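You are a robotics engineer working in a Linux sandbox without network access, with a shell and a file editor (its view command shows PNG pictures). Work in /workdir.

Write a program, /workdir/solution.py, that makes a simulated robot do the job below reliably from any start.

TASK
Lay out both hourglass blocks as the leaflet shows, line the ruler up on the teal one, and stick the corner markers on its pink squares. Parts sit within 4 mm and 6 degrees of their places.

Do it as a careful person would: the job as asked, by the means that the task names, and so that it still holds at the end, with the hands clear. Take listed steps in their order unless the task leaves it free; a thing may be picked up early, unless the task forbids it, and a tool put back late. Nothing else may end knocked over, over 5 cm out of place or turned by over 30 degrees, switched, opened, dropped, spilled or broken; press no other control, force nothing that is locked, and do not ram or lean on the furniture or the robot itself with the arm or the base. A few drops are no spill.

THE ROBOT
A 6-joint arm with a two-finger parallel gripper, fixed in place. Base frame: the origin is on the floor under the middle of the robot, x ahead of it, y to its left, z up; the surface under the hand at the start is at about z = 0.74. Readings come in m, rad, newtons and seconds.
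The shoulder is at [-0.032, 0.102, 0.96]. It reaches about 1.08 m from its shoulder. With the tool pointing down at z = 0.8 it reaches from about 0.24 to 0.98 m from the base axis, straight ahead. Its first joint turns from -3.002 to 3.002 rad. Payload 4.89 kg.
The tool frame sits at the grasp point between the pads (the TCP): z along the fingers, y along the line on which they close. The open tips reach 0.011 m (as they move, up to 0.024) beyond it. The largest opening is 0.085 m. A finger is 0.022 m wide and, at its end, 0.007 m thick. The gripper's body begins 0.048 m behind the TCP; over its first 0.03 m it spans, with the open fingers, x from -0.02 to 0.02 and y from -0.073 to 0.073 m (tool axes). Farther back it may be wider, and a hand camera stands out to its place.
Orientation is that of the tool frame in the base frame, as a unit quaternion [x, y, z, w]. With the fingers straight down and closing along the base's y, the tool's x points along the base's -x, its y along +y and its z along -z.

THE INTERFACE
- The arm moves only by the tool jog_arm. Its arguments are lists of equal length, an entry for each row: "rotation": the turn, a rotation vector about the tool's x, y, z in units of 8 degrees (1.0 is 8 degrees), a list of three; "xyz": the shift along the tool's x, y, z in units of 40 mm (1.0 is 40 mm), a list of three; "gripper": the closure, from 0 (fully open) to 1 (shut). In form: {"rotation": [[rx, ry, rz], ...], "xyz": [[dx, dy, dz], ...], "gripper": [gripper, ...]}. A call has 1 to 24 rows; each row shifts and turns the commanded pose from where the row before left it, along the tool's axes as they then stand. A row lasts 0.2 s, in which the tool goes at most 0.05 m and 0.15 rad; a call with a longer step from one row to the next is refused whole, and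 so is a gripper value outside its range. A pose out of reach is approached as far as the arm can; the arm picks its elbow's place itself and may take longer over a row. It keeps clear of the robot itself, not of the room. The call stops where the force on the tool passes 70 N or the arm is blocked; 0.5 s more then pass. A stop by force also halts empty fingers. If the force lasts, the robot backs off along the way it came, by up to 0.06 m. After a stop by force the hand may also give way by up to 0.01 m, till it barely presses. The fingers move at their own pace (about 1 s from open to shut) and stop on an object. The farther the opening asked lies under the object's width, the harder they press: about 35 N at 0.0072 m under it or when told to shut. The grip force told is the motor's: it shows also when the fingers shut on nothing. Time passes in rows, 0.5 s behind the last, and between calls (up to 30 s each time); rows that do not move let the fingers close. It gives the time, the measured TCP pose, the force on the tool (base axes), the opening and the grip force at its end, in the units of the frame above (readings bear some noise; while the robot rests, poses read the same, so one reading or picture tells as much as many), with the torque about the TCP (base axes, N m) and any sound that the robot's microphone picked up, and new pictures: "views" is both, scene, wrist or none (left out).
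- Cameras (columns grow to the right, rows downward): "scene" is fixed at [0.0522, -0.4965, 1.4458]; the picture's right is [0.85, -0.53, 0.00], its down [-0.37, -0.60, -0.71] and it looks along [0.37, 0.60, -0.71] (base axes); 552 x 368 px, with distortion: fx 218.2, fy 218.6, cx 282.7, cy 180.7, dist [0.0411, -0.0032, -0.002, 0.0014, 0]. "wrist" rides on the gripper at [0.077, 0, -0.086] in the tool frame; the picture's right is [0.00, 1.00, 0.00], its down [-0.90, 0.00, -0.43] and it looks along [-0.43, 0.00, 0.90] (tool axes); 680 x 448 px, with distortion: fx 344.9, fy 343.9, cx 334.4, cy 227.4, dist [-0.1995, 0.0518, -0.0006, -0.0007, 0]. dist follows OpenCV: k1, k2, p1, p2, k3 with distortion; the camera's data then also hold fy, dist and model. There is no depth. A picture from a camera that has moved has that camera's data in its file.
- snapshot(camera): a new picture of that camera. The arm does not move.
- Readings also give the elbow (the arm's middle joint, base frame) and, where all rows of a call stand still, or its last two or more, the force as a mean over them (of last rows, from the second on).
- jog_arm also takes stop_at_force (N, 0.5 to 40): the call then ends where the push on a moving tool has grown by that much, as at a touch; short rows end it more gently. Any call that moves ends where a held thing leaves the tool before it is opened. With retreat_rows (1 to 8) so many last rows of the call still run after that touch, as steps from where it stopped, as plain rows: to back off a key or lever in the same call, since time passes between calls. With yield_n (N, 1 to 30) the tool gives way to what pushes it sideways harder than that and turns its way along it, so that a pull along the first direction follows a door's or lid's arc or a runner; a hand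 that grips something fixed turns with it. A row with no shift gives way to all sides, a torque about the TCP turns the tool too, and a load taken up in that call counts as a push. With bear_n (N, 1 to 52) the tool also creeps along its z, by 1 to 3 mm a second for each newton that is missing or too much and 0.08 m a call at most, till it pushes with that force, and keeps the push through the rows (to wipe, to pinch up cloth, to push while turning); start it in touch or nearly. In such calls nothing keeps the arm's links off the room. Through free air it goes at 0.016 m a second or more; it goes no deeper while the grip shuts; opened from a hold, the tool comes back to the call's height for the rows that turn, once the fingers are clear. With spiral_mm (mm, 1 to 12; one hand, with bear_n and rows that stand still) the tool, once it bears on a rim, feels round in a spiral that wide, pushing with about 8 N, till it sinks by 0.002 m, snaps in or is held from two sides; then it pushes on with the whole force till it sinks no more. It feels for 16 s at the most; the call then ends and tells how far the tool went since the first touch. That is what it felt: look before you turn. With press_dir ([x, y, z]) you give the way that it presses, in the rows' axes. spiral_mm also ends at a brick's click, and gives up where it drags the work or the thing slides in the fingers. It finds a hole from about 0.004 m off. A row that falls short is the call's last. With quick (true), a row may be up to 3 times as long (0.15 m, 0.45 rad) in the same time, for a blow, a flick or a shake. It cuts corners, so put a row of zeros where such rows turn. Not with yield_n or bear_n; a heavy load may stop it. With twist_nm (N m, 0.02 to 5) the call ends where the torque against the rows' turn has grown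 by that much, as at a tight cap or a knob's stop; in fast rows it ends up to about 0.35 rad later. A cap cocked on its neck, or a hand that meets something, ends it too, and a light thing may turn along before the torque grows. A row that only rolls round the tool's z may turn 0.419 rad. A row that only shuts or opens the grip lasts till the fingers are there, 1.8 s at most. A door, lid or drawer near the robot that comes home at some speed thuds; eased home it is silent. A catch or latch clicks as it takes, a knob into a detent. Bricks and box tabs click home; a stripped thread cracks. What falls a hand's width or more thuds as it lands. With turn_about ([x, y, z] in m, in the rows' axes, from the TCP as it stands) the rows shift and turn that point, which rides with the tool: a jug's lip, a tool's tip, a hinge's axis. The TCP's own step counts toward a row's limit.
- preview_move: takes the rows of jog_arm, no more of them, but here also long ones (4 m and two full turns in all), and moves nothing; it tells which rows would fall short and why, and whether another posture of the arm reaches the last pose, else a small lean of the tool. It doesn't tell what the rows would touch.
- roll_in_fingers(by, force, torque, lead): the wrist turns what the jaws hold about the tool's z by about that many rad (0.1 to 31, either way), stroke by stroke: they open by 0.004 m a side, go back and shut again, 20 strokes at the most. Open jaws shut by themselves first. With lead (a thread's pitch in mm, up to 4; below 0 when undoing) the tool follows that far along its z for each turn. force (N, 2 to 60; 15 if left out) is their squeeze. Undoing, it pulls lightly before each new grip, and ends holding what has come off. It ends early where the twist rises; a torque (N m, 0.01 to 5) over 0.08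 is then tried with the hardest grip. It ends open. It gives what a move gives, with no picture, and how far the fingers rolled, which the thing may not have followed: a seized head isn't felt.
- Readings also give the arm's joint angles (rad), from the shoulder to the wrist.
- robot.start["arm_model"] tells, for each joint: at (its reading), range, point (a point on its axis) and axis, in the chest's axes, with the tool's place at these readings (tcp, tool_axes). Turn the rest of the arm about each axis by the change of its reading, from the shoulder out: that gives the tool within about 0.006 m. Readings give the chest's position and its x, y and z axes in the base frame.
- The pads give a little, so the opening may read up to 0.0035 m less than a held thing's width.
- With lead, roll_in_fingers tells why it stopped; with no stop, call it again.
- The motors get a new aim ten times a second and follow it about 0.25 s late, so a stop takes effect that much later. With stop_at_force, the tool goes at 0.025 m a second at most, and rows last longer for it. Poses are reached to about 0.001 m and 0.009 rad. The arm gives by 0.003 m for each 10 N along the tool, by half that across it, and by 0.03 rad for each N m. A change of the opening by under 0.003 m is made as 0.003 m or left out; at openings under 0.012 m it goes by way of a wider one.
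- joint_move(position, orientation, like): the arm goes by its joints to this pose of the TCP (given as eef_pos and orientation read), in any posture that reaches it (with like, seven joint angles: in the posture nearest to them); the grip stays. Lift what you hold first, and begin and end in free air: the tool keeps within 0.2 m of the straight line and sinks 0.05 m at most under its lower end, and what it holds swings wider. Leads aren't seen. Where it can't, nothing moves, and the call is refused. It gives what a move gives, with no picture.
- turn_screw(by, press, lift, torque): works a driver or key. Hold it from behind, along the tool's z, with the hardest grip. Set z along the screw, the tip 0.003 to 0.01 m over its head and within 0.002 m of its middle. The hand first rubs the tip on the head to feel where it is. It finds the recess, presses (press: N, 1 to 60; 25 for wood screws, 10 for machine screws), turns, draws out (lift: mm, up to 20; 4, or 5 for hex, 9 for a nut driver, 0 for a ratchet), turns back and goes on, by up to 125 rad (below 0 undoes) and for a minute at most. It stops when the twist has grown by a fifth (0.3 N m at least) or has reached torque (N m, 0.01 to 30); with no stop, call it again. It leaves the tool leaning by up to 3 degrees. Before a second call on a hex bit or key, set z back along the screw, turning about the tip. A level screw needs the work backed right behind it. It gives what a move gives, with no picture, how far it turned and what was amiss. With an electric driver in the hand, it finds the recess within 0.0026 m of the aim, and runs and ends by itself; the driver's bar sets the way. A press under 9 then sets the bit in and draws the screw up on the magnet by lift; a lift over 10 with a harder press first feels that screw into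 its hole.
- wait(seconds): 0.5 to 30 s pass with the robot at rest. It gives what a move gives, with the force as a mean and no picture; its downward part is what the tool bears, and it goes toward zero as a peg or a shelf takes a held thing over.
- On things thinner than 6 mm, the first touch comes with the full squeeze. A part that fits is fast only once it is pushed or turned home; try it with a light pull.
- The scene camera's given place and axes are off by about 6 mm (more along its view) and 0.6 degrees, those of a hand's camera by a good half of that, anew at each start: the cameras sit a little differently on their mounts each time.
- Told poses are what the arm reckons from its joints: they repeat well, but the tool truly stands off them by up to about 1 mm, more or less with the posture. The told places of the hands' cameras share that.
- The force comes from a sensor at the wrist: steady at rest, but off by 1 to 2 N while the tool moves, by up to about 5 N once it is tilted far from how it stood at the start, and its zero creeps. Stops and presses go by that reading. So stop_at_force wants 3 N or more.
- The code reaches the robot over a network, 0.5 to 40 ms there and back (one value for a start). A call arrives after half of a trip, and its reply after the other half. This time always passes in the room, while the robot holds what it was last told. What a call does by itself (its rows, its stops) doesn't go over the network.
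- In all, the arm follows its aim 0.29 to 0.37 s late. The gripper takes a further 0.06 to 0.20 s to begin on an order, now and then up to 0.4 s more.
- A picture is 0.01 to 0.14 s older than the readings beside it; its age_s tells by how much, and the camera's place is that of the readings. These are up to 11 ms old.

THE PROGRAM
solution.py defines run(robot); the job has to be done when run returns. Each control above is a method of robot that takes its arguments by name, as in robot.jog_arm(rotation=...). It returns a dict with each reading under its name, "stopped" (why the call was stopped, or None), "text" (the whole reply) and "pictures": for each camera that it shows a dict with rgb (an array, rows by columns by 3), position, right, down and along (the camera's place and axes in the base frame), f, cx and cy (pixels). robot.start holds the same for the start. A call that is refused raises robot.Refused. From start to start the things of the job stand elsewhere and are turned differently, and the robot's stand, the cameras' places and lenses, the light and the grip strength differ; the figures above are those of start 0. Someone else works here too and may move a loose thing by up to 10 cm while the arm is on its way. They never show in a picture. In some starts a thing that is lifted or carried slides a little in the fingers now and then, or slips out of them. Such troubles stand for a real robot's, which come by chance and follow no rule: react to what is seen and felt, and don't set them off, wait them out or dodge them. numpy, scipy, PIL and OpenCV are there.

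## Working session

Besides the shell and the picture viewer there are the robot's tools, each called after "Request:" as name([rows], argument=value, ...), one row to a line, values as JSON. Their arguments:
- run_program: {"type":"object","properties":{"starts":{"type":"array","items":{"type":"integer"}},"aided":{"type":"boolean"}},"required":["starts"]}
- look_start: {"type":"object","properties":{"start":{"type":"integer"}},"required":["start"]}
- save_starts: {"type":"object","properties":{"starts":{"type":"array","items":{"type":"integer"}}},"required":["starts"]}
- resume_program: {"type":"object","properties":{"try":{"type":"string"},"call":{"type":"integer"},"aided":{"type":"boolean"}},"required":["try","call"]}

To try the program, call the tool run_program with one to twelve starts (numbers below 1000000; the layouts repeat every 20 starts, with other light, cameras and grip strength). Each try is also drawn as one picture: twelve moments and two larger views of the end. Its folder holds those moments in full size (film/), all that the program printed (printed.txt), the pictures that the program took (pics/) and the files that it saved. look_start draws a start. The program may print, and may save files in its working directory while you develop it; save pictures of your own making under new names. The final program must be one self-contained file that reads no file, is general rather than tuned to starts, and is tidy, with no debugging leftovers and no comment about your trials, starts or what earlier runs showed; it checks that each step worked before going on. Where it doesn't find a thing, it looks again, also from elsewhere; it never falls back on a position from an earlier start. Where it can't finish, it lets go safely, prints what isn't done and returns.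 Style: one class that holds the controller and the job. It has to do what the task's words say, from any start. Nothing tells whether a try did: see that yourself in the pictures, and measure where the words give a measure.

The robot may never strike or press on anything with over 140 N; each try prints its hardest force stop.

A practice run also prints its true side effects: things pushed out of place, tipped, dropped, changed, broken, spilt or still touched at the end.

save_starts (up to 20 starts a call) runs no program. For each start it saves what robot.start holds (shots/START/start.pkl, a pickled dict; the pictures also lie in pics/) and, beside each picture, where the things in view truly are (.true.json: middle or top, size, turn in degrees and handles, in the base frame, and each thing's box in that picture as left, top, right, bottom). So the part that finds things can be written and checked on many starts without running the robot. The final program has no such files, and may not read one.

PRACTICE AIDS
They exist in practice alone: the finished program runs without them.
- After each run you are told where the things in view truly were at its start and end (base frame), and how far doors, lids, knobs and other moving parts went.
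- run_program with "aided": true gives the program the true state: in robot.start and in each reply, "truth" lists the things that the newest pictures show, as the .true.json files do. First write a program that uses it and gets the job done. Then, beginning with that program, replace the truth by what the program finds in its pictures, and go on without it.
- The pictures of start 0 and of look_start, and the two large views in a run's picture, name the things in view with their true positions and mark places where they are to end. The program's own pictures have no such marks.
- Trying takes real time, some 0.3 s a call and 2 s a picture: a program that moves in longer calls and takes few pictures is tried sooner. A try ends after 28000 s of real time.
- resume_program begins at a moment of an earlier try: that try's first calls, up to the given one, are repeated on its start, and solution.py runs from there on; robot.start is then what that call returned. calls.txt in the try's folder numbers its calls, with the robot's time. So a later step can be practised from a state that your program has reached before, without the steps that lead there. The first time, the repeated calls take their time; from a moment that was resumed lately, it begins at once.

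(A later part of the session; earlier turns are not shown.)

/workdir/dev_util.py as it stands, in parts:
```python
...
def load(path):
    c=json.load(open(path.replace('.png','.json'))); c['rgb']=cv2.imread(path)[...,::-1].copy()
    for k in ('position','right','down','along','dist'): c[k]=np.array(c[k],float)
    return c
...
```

View /workdir/tmp/b.png

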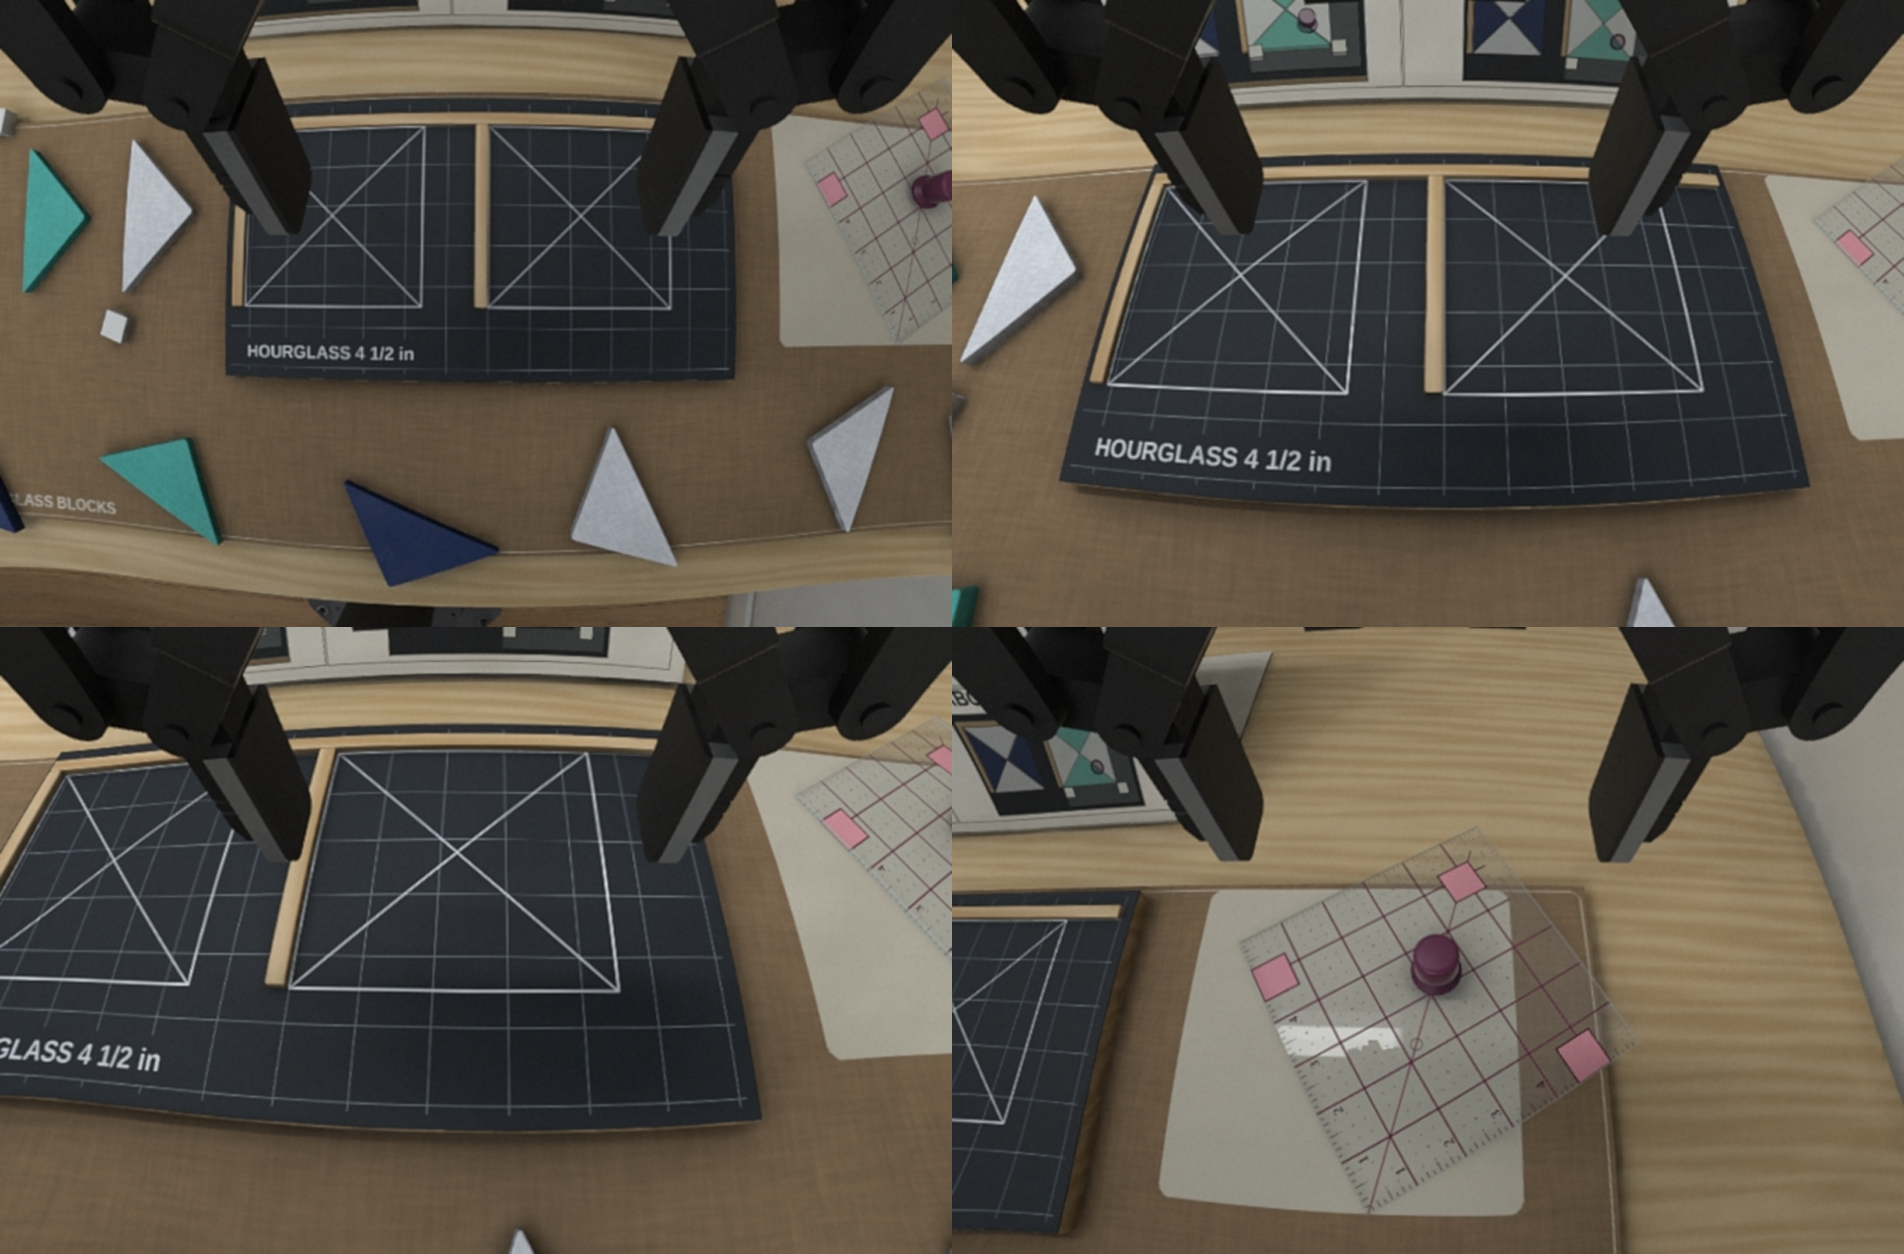

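View /workdir/tmp/a.png

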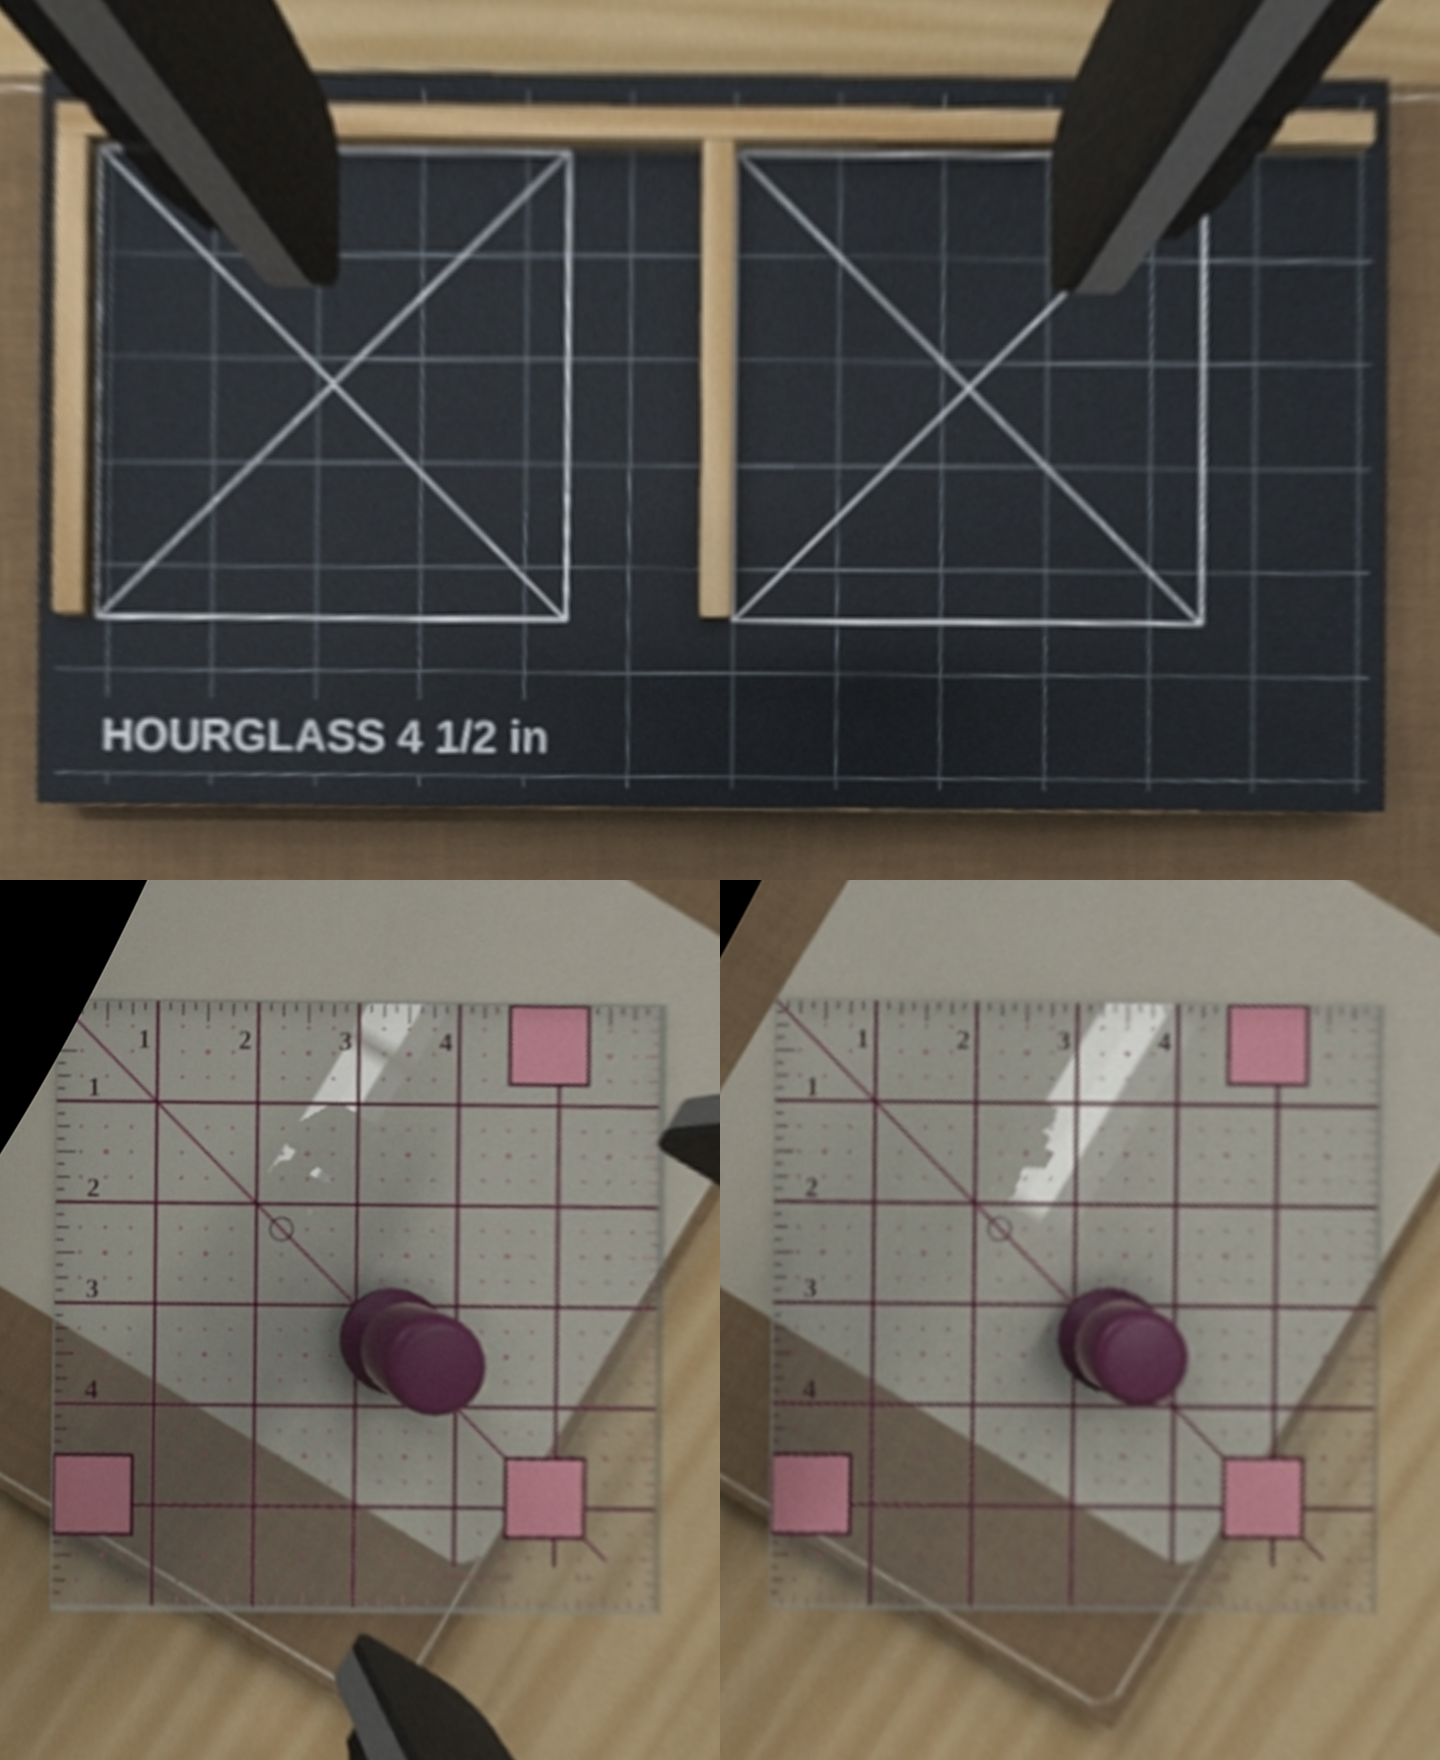

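```bash
cd /workdir; cat > dev_base.py <<'E'
import numpy as np, cv2, pickle
from scipy.spatial.transform import Rotation as Rot
class B:
    def __init__(s,robot):
        s.robot=robot; s.r=robot.start; s.g=0.0; s.pics=[]
        s.T={}
        for t in robot.start.get('truth',[]): s.T.setdefault(t['name'],[]).append(t)
    def pose(s):
        return np.array(s.r['eef_pos']),Rot.from_quat(s.r['orientation']).as_matrix()
    def go(s,p,R,g=None,pad=0,step=0.04,say=True,**kw):
        if g is not None: s.g=g
        p0,R0=s.pose()
        rv=Rot.from_matrix(R0.T@R).as_rotvec()
        n=int(max(1,np.ceil(np.linalg.norm(p-p0)/step),np.ceil(np.linalg.norm(rv)/0.13)))
        rows=[];Rc=R0
        for i in range(n):
            rows.append((Rc.T@(p-p0)/n/0.04,rv/n/np.radians(8)))
            Rc=Rc@Rot.from_rotvec(rv/n).as_matrix()
        rows+=[(np.zeros(3),np.zeros(3))]*pad
        for k in range(0,len(rows),24):
            rr=rows[k:k+24]
            s.r=s.robot.jog_arm(xyz=[list(map(float,a)) for a,b in rr],rotation=[list(map(float,b)) for a,b in rr],gripper=[s.g]*len(rr),**kw)
        if say: s.err(p,R)
    def err(s,p,R,tag='go'):
        p1,R1=s.pose()
        print(tag,np.round(p,4),'err',np.round((p1-p)*1000,1),np.round(np.degrees(Rot.from_matrix(R.T@R1).as_rotvec()),2),s.r['stopped'],s.r['ft_force'],s.r['grip_width'],s.r['finger_force'],s.r['time'])
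    def still(s,n=1,g=None):
        if g is not None: s.g=g
        s.r=s.robot.jog_arm(xyz=[[0,0,0]]*n,rotation=[[0,0,0]]*n,gripper=[s.g]*n)
    def down(s,yaw,pitch=0,roll=0):
        R=Rot.from_euler('z',yaw).as_matrix()@np.diag([-1.,1,-1])
        return R@Rot.from_euler('y',pitch).as_matrix()@Rot.from_euler('x',roll).as_matrix()
    def snap(s):
        r=s.robot.snapshot(camera='wrist'); s.pics.append((s.r,r))
    def camgo(s,c,R,**kw):
        s.go(c-R@np.array([0.077,0,-0.086]),R,**kw)
    def aim(s,t,d,R,**kw):
        s.camgo(t-R@np.array([-0.43,0,0.903])*d,R,**kw)
E
cat dev_base.py > solution.py; cat >> solution.py <<'E'
def run(robot):
    s=B(robot)
    print(robot.start.keys())
    b=s.T['gridded layout board'][0]; c=np.array(b['centre']); yaw=np.radians(b['yaw'])
    u=np.array([np.cos(yaw),np.sin(yaw),0]); v=np.array([-u[1],u[0],0]); z=np.array([0,0,1.])
    p,R=s.pose(); s.go(np.array([p[0],p[1],1.05]),R)
    R=s.down(yaw+np.pi/2); P=c+z*0.12-v*0.02
    s.go(P,R); print(s.r['text'])
    for i in range(2):
        s.r=robot.wait(seconds=0.5); s.err(P,R,'wait')
    for i in range(2):
        s.still(); s.err(P,R,'still')
    for i in range(3):
        s.go(P,R)
    for i in range(4):
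        s.r=robot.jog_arm(xyz=[[0.0125,0,0]],rotation=[[0,0,0]],gripper=[0]); s.err(P,R,'+0.5')
    for i in range(4):
        s.r=robot.jog_arm(xyz=[[-0.0125,0,0]],rotation=[[0,0,0]],gripper=[0]); s.err(P,R,'-0.5')
    for d in (u,v,z,-u,-v,-z):
        P=P+d*0.04; s.go(P,R,pad=2); s.go(P,R,pad=0)
    print(robot.snapshot(camera='wrist').keys())
    for dy,pitch,roll,d in [(0,0,0,0.22),(0,25,0,0.24),(70,15,0,0.24),(-70,15,0,0.24),(0,15,20,0.24),(0,15,-20,0.24),(120,25,0,0.26),(0,-15,0,0.26),(0,10,0,0.34)]:
        R=s.down(yaw+np.pi/2+np.radians(dy),np.radians(pitch),np.radians(roll))
        s.aim(c+R@np.array([-0.03,0,0]),d,R,pad=2); s.snap()
        print(s.r['joint_angles'] if 'joint_angles' in s.r else '')
    R=s.down(yaw+np.pi/2); P=c-v*0.06+u*0.06
    s.go(P+z*0.05,R)
    for g in (0,0.2,0.3,0.4,0.6,0.75,1.0):
        s.still(1,g); s.go(P+z*0.035,R,say=False)
        s.go(P,R,stop_at_force=4,step=0.002); print(g,s.r['grip_width'],s.r['eef_pos'],s.r['ft_force'])
        s.r=robot.wait(seconds=0.5);print(g,s.r['grip_width'],s.r['eef_pos'],s.r['ft_force'])
        s.go(P+z*0.035,R)
    print(s.r['text'])
    for t in s.T['teal triangle patch']+s.T['white corner marker'][:1]:
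        s.go(s.pose()[0]*[1,1,0]+z*0.88,s.pose()[1],g=0)
        R=s.down(yaw+np.pi/2,np.radians(25))
        s.camgo(np.array(t['centre'])+z*0.22,R,pad=2)
        s.camgo(np.array(t['centre'])+z*0.15,R,pad=2); s.snap()
    pickle.dump(s.pics,open('pics.pkl','wb'))
E
```

```text
(no output)
```

Request:
run_program(starts=[0], aided=true)

```text
start 0: the program ran to its end; ended at 112 s after 96 calls; force stops 0; side effects: none; picture: runs/004_start0/film.png
truly, at the start (base frame, m): gridded layout board middle [0.573, 0.322, 0.756], turned -45.0 degrees; white triangle patch middle [0.43, 0.494, 0.752], turned 45.0 degrees; navy triangle patch middle [0.169, 0.478, 0.752], turned 117.0 degrees; white triangle patch middle [0.731, -0.08, 0.752], turned 57.0 degrees; navy triangle patch middle [0.395, 0.21, 0.752], turned -69.0 degrees; teal triangle patch middle [0.364, 0.56, 0.752], turned 45.0 degrees; white triangle patch middle [0.653, 0.038, 0.752], turned -152.0 degrees; teal triangle patch middle [0.31, 0.36, 0.752], turned 104.0 degrees; white triangle patch middle [0.506, 0.134, 0.752], turned -108.0 degrees; knobbed square ruler middle [0.834, 0.111, 0.761], turned 76.0 degrees; white corner marker middle [0.35, 0.462, 0.752], turned 117.0 degrees; white corner marker middle [0.377, 0.658, 0.752], turned -144.0 degrees; white corner marker middle [0.28, 0.632, 0.749], turned -45.0 degrees; brown project board middle [0.535, 0.283, 0.744], turned -45.0 degrees; hourglass blocks leaflet middle [0.735, 0.512, 0.873], turned -45.0 degrees
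truly, at the end (base frame, m): gridded layout board middle [0.595, 0.276, 0.756], turned -45.0 degrees; white triangle patch middle [0.43, 0.494, 0.752], turned 45.0 degrees; navy triangle patch middle [0.169, 0.478, 0.752], turned 117.0 degrees; white triangle patch middle [0.731, -0.08, 0.752], turned 57.0 degrees; navy triangle patch middle [0.395, 0.21, 0.752], turned -69.0 degrees; teal triangle patch middle [0.364, 0.56, 0.752], turned 45.0 degrees; white triangle patch middle [0.653, 0.038, 0.752], turned -152.0 degrees; teal triangle patch middle [0.31, 0.36, 0.752], turned 104.0 degrees; white triangle patch middle [0.506, 0.134, 0.752], turned -108.0 degrees; knobbed square ruler middle [0.834, 0.111, 0.761], turned 76.0 degrees; white corner marker middle [0.35, 0.462, 0.752], turned 117.0 degrees; white corner marker middle [0.28, 0.632, 0.749], turned -45.0 degrees; brown project board middle [0.535, 0.283, 0.744], turned -45.0 degrees; hourglass blocks leaflet middle [0.735, 0.512, 0.873], turned -45.0 degrees
 [0.5735, 0.2376, 0.7831] [-0.4, 0.2, -0.2]
0.6 0.0344 [0.5736, 0.2376, 0.7831] [-0.2, -0.1, 0.3]
go [0.573  0.2371 0.791 ] err [ 0.  -0.6  0.1] [ 0.02  0.26 -0.03] None [-0.2, 0.0, -0.8] 0.0344 0.0 87.2
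go [0.573  0.2371 0.756 ] err [ 0.6  0.4 32.1] [-0.17 -0.19 -0.03] stopped in row 4: the force on the tool changed by as much as was asked; the commanded pose now lies on the row's line, as far along as the tool got [-0.3, 0.2, -0.4] 0.0213 0.1 90.5
0.75 0.0213 [0.5736, 0.2375, 0.7881] [-0.3, 0.2, -0.4]
0.75 0.0213 [0.5736, 0.2375, 0.7881] [-0.1, 0.2, -0.1]
go [0.573  0.2371 0.791 ] err [-0.8  0.1  0.3] [ 0.12  0.3  -0.03] None [0.2, -0.1, -0.4] 0.0213 0.0 92.3
go [0.573  0.2371 0.756 ] err [-0.2 -0.6 27.9] [ 0.04 -0.11 -0.03] stopped in row 6: the force on the tool changed by as much as was asked; the commanded pose now lies on the row's line, as far along as the tool got [0.1, -0.2, 0.7] 0.0 25.5 96.0
1.0 0.0 [0.5728, 0.2365, 0.7839] [0.1, -0.2, 0.7]
1.0 0.0 [0.5729, 0.2365, 0.7839] [-0.1, -0.3, 0.1]
go [0.573  0.2371 0.791 ] err [0.8 0.3 0.8] [0.12 0.3  0.44] None [0.3, -0.2, -0.5] 0.0 25.6 97.8
time: 97.8
eef_pos: [0.5738, 0.2374, 0.7918]
orientation: [-0.379, 0.925, -0.002, -0.002]
ft_force: [0.3, -0.2, -0.5]
wrist_torque: [0.03, 0.04, 0.02]
grip_width: 0.0
finger_force: 25.6
joint angles: [0.195, 0.49, 0.0, 1.957, 2.442, 1.576, -0.581]
elbow: [0.255, 0.0461, 1.335]
joints allow a turn about the tool's z of: [3.491, -2.443]
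chest position: [0.0, 0.0002, 0.9599]
chest axes: [[1.0, 0.0, 0.0], [0.0, 1.0, 0.0], [0.0, 0.0, 1.0]]
go [0.5738 0.2374 0.88  ] err [-0.5 -0.3 -0.2] [-0.49 -0.32  0.04] None [-0.4, 0.0, -0.4] 0.0739 0.0 99.0
go [0.3876 0.5836 0.8615] err [-1.3 -0.7 -2.4] [ 0.22  0.21 -0.15] None [1.2, 0.1, -1.6] 0.0851 0.1 102.0
go [0.3876 0.5836 0.7915] err [ 0.2 -0.5 -0.3] [ 0.22  0.21 -0.15] None [0.7, 0.4, -1.0] 0.0851 0.1 103.4
go [0.3878 0.5831 0.88  ] err [0.  0.  0.5] [ 0.04 -0.1   0.01] None [0.8, 0.4, -1.5] 0.0851 0.1 104.6
go [0.3336 0.3836 0.8615] err [-1.3  0.4 -0.3] [ 0.01 -0.1   0.22] None [1.0, 0.6, -1.4] 0.0851 0.1 106.8
go [0.3336 0.3836 0.7915] err [ 0.3 -0.7 -0.4] [ 0.09 -0.11 -0.13] None [1.5, 0.3, -1.1] 0.0851 0.1 108.2
go [0.3339 0.3829 0.88  ] err [0.3 0.3 0.7] [-0.06 -0.15 -0.01] None [0.9, 0.5, -1.5] 0.0851 0.1 109.4
go [0.3736 0.4856 0.8615] err [ 0.1 -0.  -1.1] [-0.3   0.4   0.11] None [1.2, 0.4, -1.5] 0.0851 0.0 111.0
go [0.3736 0.4856 0.7915] err [0.3 0.2 0.2] [ 0.06 -0.2   0.23] None [0.8, 0.6, -1.5] 0.0851 0.0 112.4
```

```bash
cd /workdir; cut -c1-230 runs/004_start0/printed.txt | sed 's/stopped in row.*got/STOP/; s/the force on the tool.*//' | head -110
```

```text
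dict_keys(['stopped', 'text', 'time', 'eef_pos', 'orientation', 'ft_force', 'wrist_torque', 'grip_width', 'finger_force', 'joint angles', 'elbow', 'chest position', 'chest axes', 'truth', 'pictures', 'arm_model'])
go [0.3709 0.4611 1.05  ] err [-0.3 -0.1  0.8] [ 0.   -0.11  0.  ] None [-0.3, -0.5, -0.5] 0.0851 0.1 1.0
go [0.5589 0.3079 0.876 ] err [ 0.1 -0.9 -1.4] [-0.06 -0.15 -0.13] None [0.1, -0.4, 0.3] 0.0851 0.2 3.2
time: 3.2
eef_pos: [0.559, 0.307, 0.8746]
orientation: [-0.384, 0.924, 0.001, 0.001]
ft_force: [0.1, -0.4, 0.3]
wrist_torque: [0.06, 0.0, 0.0]
grip_width: 0.0851
finger_force: 0.2
joint angles: [0.319, 0.382, 0.0, 1.841, 2.225, 1.567, -0.468]
elbow: [0.2081, 0.0561, 1.3539]
joints allow a turn about the tool's z of: [3.491, -2.443]
chest position: [0.0001, 0.0002, 0.9599]
chest axes: [[1.0, -0.0001, 0.0], [0.0001, 1.0, 0.0], [0.0, 0.0, 1.0]]
wait [0.5589 0.3079 0.876 ] err [-0.2 -0.5 -1.2] [ 0.09 -0.21 -0.03] None [0.1, 0.1, -0.2] 0.0851 0.1 4.2
wait [0.5589 0.3079 0.876 ] err [-0.1 -0.5 -1.1] [ 0.09 -0.21 -0.03] None [0.1, 0.0, -0.2] 0.0851 0.1 5.2
still [0.5589 0.3079 0.876 ] err [-0.2 -0.5 -1.2] [ 0.09 -0.21 -0.03] None [0.1, 0.5, -0.5] 0.0851 0.0 6.0
still [0.5589 0.3079 0.876 ] err [-0.2 -0.5 -1.2] [ 0.09 -0.21 -0.03] None [0.2, 0.0, -0.4] 0.0851 0.0 6.8
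go [0.5589 0.3079 0.876 ] err [-0.1  0.2  0.2] [-0.19  0.17 -0.03] None [-0.1, 0.1, -0.4] 0.0851 0.1 7.6
go [0.5589 0.3079 0.876 ] err [0.5 0.4 0.1] [-0.19  0.17 -0.03] None [0.1, 0.1, -0.7] 0.0851 0.1 8.4
go [0.5589 0.3079 0.876 ] err [-0.3 -0.6  0.2] [ 0.32  0.13 -0.03] None [0.1, 0.0, -0.3] 0.0851 0.1 9.2
+0.5 [0.5589 0.3079 0.876 ] err [-0.2 -0.5  0.2] [ 0.32  0.13 -0.03] None [0.4, -0.2, -0.7] 0.0851 0.2 10.0
+0.5 [0.5589 0.3079 0.876 ] err [-0.9 -1.2  0.1] [ 0.32  0.13 -0.03] None [0.3, -0.1, -0.6] 0.0851 0.0 10.8
+0.5 [0.5589 0.3079 0.876 ] err [-0.8 -1.2  0.1] [ 0.32  0.13 -0.03] None [0.2, -0.2, -0.3] 0.0851 0.1 11.6
+0.5 [0.5589 0.3079 0.876 ] err [-2.3 -1.4  0.2] [ 0.32  0.13 -0.03] None [-0.2, 0.4, -0.4] 0.0851 0.1 12.4
-0.5 [0.5589 0.3079 0.876 ] err [-2.2 -1.4  0.2] [ 0.32  0.13 -0.03] None [-0.1, -0.1, -0.2] 0.0851 0.0 13.2
-0.5 [0.5589 0.3079 0.876 ] err [-0.8 -1.3  0. ] [ 0.32  0.13 -0.03] None [-0.1, -0.4, -0.1] 0.0851 0.0 14.0
-0.5 [0.5589 0.3079 0.876 ] err [-0.8 -1.3  0. ] [ 0.32  0.13 -0.03] None [0.1, -0.1, -0.3] 0.0851 0.1 14.8
-0.5 [0.5589 0.3079 0.876 ] err [-0.3 -0.3 -0.1] [ 0.32  0.13 -0.03] None [0.3, -0.1, 0.1] 0.0851 0.1 15.6
go [0.5871 0.2796 0.876 ] err [ 0.4 -0.3 -0.7] [-0.38 -0.28 -0.03] None [0.0, 0.0, -0.2] 0.0851 0.0 17.0
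go [0.5871 0.2796 0.876 ] err [-0.7  0.2  0.6] [ 0.32  0.13 -0.03] None [-0.3, 0.2, -0.2] 0.0851 0.0 17.8
go [0.6154 0.3079 0.876 ] err [ 0.2  0.1 -0.3] [-0.27 -0.24 -0.03] None [-0.3, 0.0, -0.1] 0.0851 0.0 19.1
go [0.6154 0.3079 0.876 ] err [ 0.4 -0.2 -0.2] [ 0.27  0.24 -0.03] None [-0.5, -0.1, -0.6] 0.0851 0.0 19.9
go [0.6154 0.3079 0.916 ] err [-0.  -0.1  0. ] [-0.27 -0.24 -0.03] None [-0.2, -0.4, -0.5] 0.0851 0.1 21.3
go [0.6154 0.3079 0.916 ] err [ 0.1 -0.1 -0.1] [0.42 0.18 0.48] None [-0.1, 0.1, -0.5] 0.0851 0.0 22.1
go [0.5871 0.3361 0.916 ] err [-0.2 -0.   1. ] [-0.27 -0.24 -0.03] None [0.1, -0.6, -0.3] 0.0851 0.2 23.5
go [0.5871 0.3361 0.916 ] err [ 0.2  0.1 -0.3] [-0.24  0.27 -0.13] None [-0.2, -0.2, 0.1] 0.0851 0.2 24.3
go [0.5589 0.3079 0.916 ] err [-0.4 -0.1 -0.4] [ 0.26 -0.02 -0.13] None [-0.1, 0.4, -0.2] 0.0851 0.0 25.7
go [0.5589 0.3079 0.916 ] err [-0.5 -0.1  0.5] [ 0.26 -0.02 -0.13] None [0.1, 0.1, -0.4] 0.0851 0.0 26.5
go [0.5589 0.3079 0.876 ] err [ 0.6 -0.3 -0.3] [-0.15  0.06  0.44] None [-0.1, 0.1, -0.1] 0.0851 0.0 27.9
go [0.5589 0.3079 0.876 ] err [-0.3  0.2 -0.1] [-0.19  0.17 -0.03] None [-0.1, 0.4, 0.1] 0.0851 0.0 28.7
dict_keys(['stopped', 'text', 'taken', 'truth', 'pictures'])
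go [0.5818 0.3308 0.8687] err [-0.1  0.1  0.5] [ 0.18 -0.42 -0.18] None [-0.2, 0.2, 0.2] 0.0851 0.1 29.9

go [0.6145 0.3635 0.8729] err [ 0.2 -0.6 -0.6] [-0.13  0.18 -0.22] None [0.8, 0.5, -1.1] 0.0851 0.1 31.7

go [0.5572 0.356  0.8813] err [-0.1  0.6  0.4] [0.26 0.21 0.23] None [0.5, -0.1, 0.4] 0.0851 0.1 34.8

go [0.607  0.3062 0.8813] err [ 0.2  0.1 -0.6] [-0.14  0.33  0.03] None [-0.1, 1.0, -1.3] 0.0851 0.0 39.6

go [0.5665 0.3787 0.8737] err [-0.4  0.2  0. ] [0.13 0.21 0.03] None [1.0, 0.0, -0.2] 0.0851 0.0 42.8

go [0.6297 0.3155 0.8737] err [ 0.7 -0.3 -0.4] [-0.1  -0.09 -0.09] None [0.0, 1.0, -1.7] 0.0851 0.1 45.0

go [0.5165 0.3371 0.8929] err [0.1 0.1 0.5] [-0.03 -0.05 -0.29] None [0.3, -0.8, 1.5] 0.0851 0.0 49.6

go [0.5425 0.2915 0.8985] err [-0.1 -0.3 -0.6] [ 0.07  0.11 -0.07] None [-0.2, -0.1, 0.3] 0.0851 0.0 54.0

go [0.5728 0.3218 0.9805] err [-0.3 -0.4 -0.5] [ 0.13 -0.13  0.02] None [0.0, 0.4, -0.9] 0.0851 0.1 55.8

go [0.573  0.2371 0.806 ] err [-0.1  1.2 -0.1] [-0.21 -0.09  0.08] None [-0.2, 0.2, -0.6] 0.0851 0.0 57.5
go [0.573  0.2371 0.756 ] err [-0.2 -0.3 14.9] [-0.11 -0.04  0.08] STOP [-0.4, 0.1, 0
0 0.0851 [0.5728, 0.2368, 0.7709] [-0.4, 0.1, 0.6]
0 0.0851 [0.5728, 0.2368, 0.771] [-0.3, 0.0, 0.4]
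go [0.573  0.2371 0.791 ] err [-0.5 -0.5 -0.2] [-0.26  0.02  0.08] None [0.3, 0.0, -0.6] 0.0851 0.1 63.9
go [0.573  0.2371 0.756 ] err [-0.1  0.5 21. ] [-0.11 -0.04 -0.03] STOP [-0.9, 0.2, 0
0.2 0.0683 [0.5729, 0.2376, 0.777] [-0.9, 0.2, 0.4]
0.2 0.0683 [0.573, 0.2375, 0.777] [-0.4, 0.1, 0.3]
go [0.573  0.2371 0.791 ] err [-0.2  0.4 -0.4] [ 0.41 -0.08 -0.03] None [-0.2, 0.3, -0.7] 0.0683 0.1 70.3
go [0.573  0.2371 0.756 ] err [ 0.7 -0.1 23.1] [-0.11 -0.04 -0.03] STOP [-0.3, 0.0, 0.
0.3 0.0591 [0.5737, 0.237, 0.7791] [-0.3, 0.0, 0.3]
0.3 0.0591 [0.5738, 0.237, 0.779] [-0.3, -0.1, 0.0]
go [0.573  0.2371 0.791 ] err [-0.4  0.4  0.1] [-0.11 -0.04 -0.03] None [0.0, 0.0, -0.5] 0.0591 0.1 76.1
go [0.573  0.2371 0.756 ] err [ 0.  -0.5 24.9] [-0.11 -0.04 -0.03] STOP [-0.1, 0.3, 0.
0.4 0.0512 [0.573, 0.2366, 0.7809] [-0.1, 0.3, 0.3]
0.4 0.0512 [0.5732, 0.2366, 0.7809] [0.1, 0.1, 0.0]
go [0.573  0.2371 0.791 ] err [-1.   0.1 -0.7] [-0.11 -0.04 -0.03] None [0.0, 0.1, 0.1] 0.0512 0.1 81.6
go [0.573  0.2371 0.756 ] err [ 0.5  0.5 27.1] [-0.11 -0.04 -0.03] STOP [-0.4, 0.2, -0
0.6 0.0344 [0.5735, 0.2376, 0.7831] [-0.4, 0.2, -0.2]
0.6 0.0344 [0.5736, 0.2376, 0.7831] [-0.2, -0.1, 0.3]
go [0.573  0.2371 0.791 ] err [ 0.  -0.6  0.1] [ 0.02  0.26 -0.03] None [-0.2, 0.0, -0.8] 0.0344 0.0 87.2
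go [0.573  0.2371 0.756 ] err [ 0.6  0.4 32.1] [-0.17 -0.19 -0.03] STOP [-0.3, 0.2, -0
0.75 0.0213 [0.5736, 0.2375, 0.7881] [-0.3, 0.2, -0.4]
0.75 0.0213 [0.5736, 0.2375, 0.7881] [-0.1, 0.2, -0.1]
go [0.573  0.2371 0.791 ] err [-0.8  0.1  0.3] [ 0.12  0.3  -0.03] None [0.2, -0.1, -0.4] 0.0213 0.0 92.3
go [0.573  0.2371 0.756 ] err [-0.2 -0.6 27.9] [ 0.04 -0.11 -0.03] STOP [0.1, -0.2, 0.
1.0 0.0 [0.5728, 0.2365, 0.7839] [0.1, -0.2, 0.7]
1.0 0.0 [0.5729, 0.2365, 0.7839] [-0.1, -0.3, 0.1]
go [0.573  0.2371 0.791 ] err [0.8 0.3 0.8] [0.12 0.3  0.44] None [0.3, -0.2, -0.5] 0.0 25.6 97.8
time: 97.8
eef_pos: [0.5738, 0.2374, 0.7918]
orientation: [-0.379, 0.925, -0.002, -0.002]
ft_force: [0.3, -0.2, -0.5]
wrist_torque: [0.03, 0.04, 0.02]
grip_width: 0.0
finger_force: 25.6
joint angles: [0.195, 0.49, 0.0, 1.957, 2.442, 1.576, -0.581]
elbow: [0.255, 0.0461, 1.335]
joints allow a turn about the tool's z of: [3.491, -2.443]
chest position: [0.0, 0.0002, 0.9599]
chest axes: [[1.0, 0.0, 0.0], [0.0, 1.0, 0.0], [0.0, 0.0, 1.0]]
go [0.5738 0.2374 0.88  ] err [-0.5 -0.3 -0.2] [-0.49 -0.32  0.04] None [-0.4, 0.0, -0.4] 0.0739 0.0 99.0
go [0.3876 0.5836 0.8615] err [-1.3 -0.7 -2.4] [ 0.22  0.21 -0.15] None [1.2, 0.1, -1.6] 0.0851 0.1 102.0
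go [0.3876 0.5836 0.7915] err [ 0.2 -0.5 -0.3] [ 0.22  0.21 -0.15] None [0.7, 0.4, -1.0] 0.0851 0.1 103.4
go [0.3878 0.5831 0.88  ] err [0.  0.  0.5] [ 0.04 -0.1   0.01] None [0.8, 0.4, -1.5] 0.0851 0.1 104.6
go [0.3336 0.3836 0.8615] err [-1.3  0.4 -0.3] [ 0.01 -0.1   0.22] None [1.0, 0.6, -1.4] 0.0851 0.1 106.8
go [0.3336 0.3836 0.7915] err [ 0.3 -0.7 -0.4] [ 0.09 -0.11 -0.13] None [1.5, 0.3, -1.1] 0.0851 0.1 108.2
go [0.3339 0.3829 0.88  ] err [0.3 0.3 0.7] [-0.06 -0.15 -0.01] None [0.9, 0.5, -1.5] 0.0851 0.1 109.4
go [0.3736 0.4856 0.8615] err [ 0.1 -0.  -1.1] [-0.3   0.4   0.11] None [1.2, 0.4, -1.5] 0.0851 0.0 111.0
```

```bash
cd /workdir; python3 -c "
import cv2,numpy as np,pickle,glob
P=pickle.load(open('runs/004_start0/pics.pkl','rb'))
for r,s in P:
    print(r['time'],s['taken'],[(t['centre'],t['yaw']) for t in s['truth'] if 'layout' in t['name']], s['pictures']['wrist']['age_s'])
ims=[s['pictures']['wrist']['rgb'][...,::-1] for r,s in P]
a=np.vstack([np.hstack([cv2.resize(i,(453,299),interpolation=cv2.INTER_AREA) for i in ims[k:k+3]]) for k in (0,3,6)])
b=np.hstack([cv2.resize(i[70:390,170:490],(453,453),interpolation=cv2.INTER_CUBIC) for i in ims[9:11]]+[cv2.resize(ims[11][190:270,295:375],(453,453),interpolation=cv2.INTER_CUBIC)])
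cv2.imwrite('tmp/a.png',np.vstack([a,b]))
"
```

```text
29.9  [([0.573, 0.322, 0.756], -45.0)] 0.03
31.7  [([0.573, 0.322, 0.756], -45.0)] 0.034
34.8  [([0.573, 0.322, 0.756], -45.0)] 0.035
39.6  [([0.573, 0.322, 0.756], -45.0)] 0.031
42.8  [([0.573, 0.322, 0.756], -45.0)] 0.032
45.0  [([0.573, 0.322, 0.756], -45.0)] 0.045
49.6  [([0.573, 0.322, 0.756], -45.0)] 0.052
54.0  [([0.573, 0.322, 0.756], -45.0)] 0.049
55.8  [([0.573, 0.322, 0.756], -45.0)] 0.02
103.4  [([0.595, 0.276, 0.756], -45.0)] 0.033
108.2  [([0.595, 0.276, 0.756], -45.0)] 0.029
112.4  [([0.595, 0.276, 0.756], -45.0)] 0.027
```

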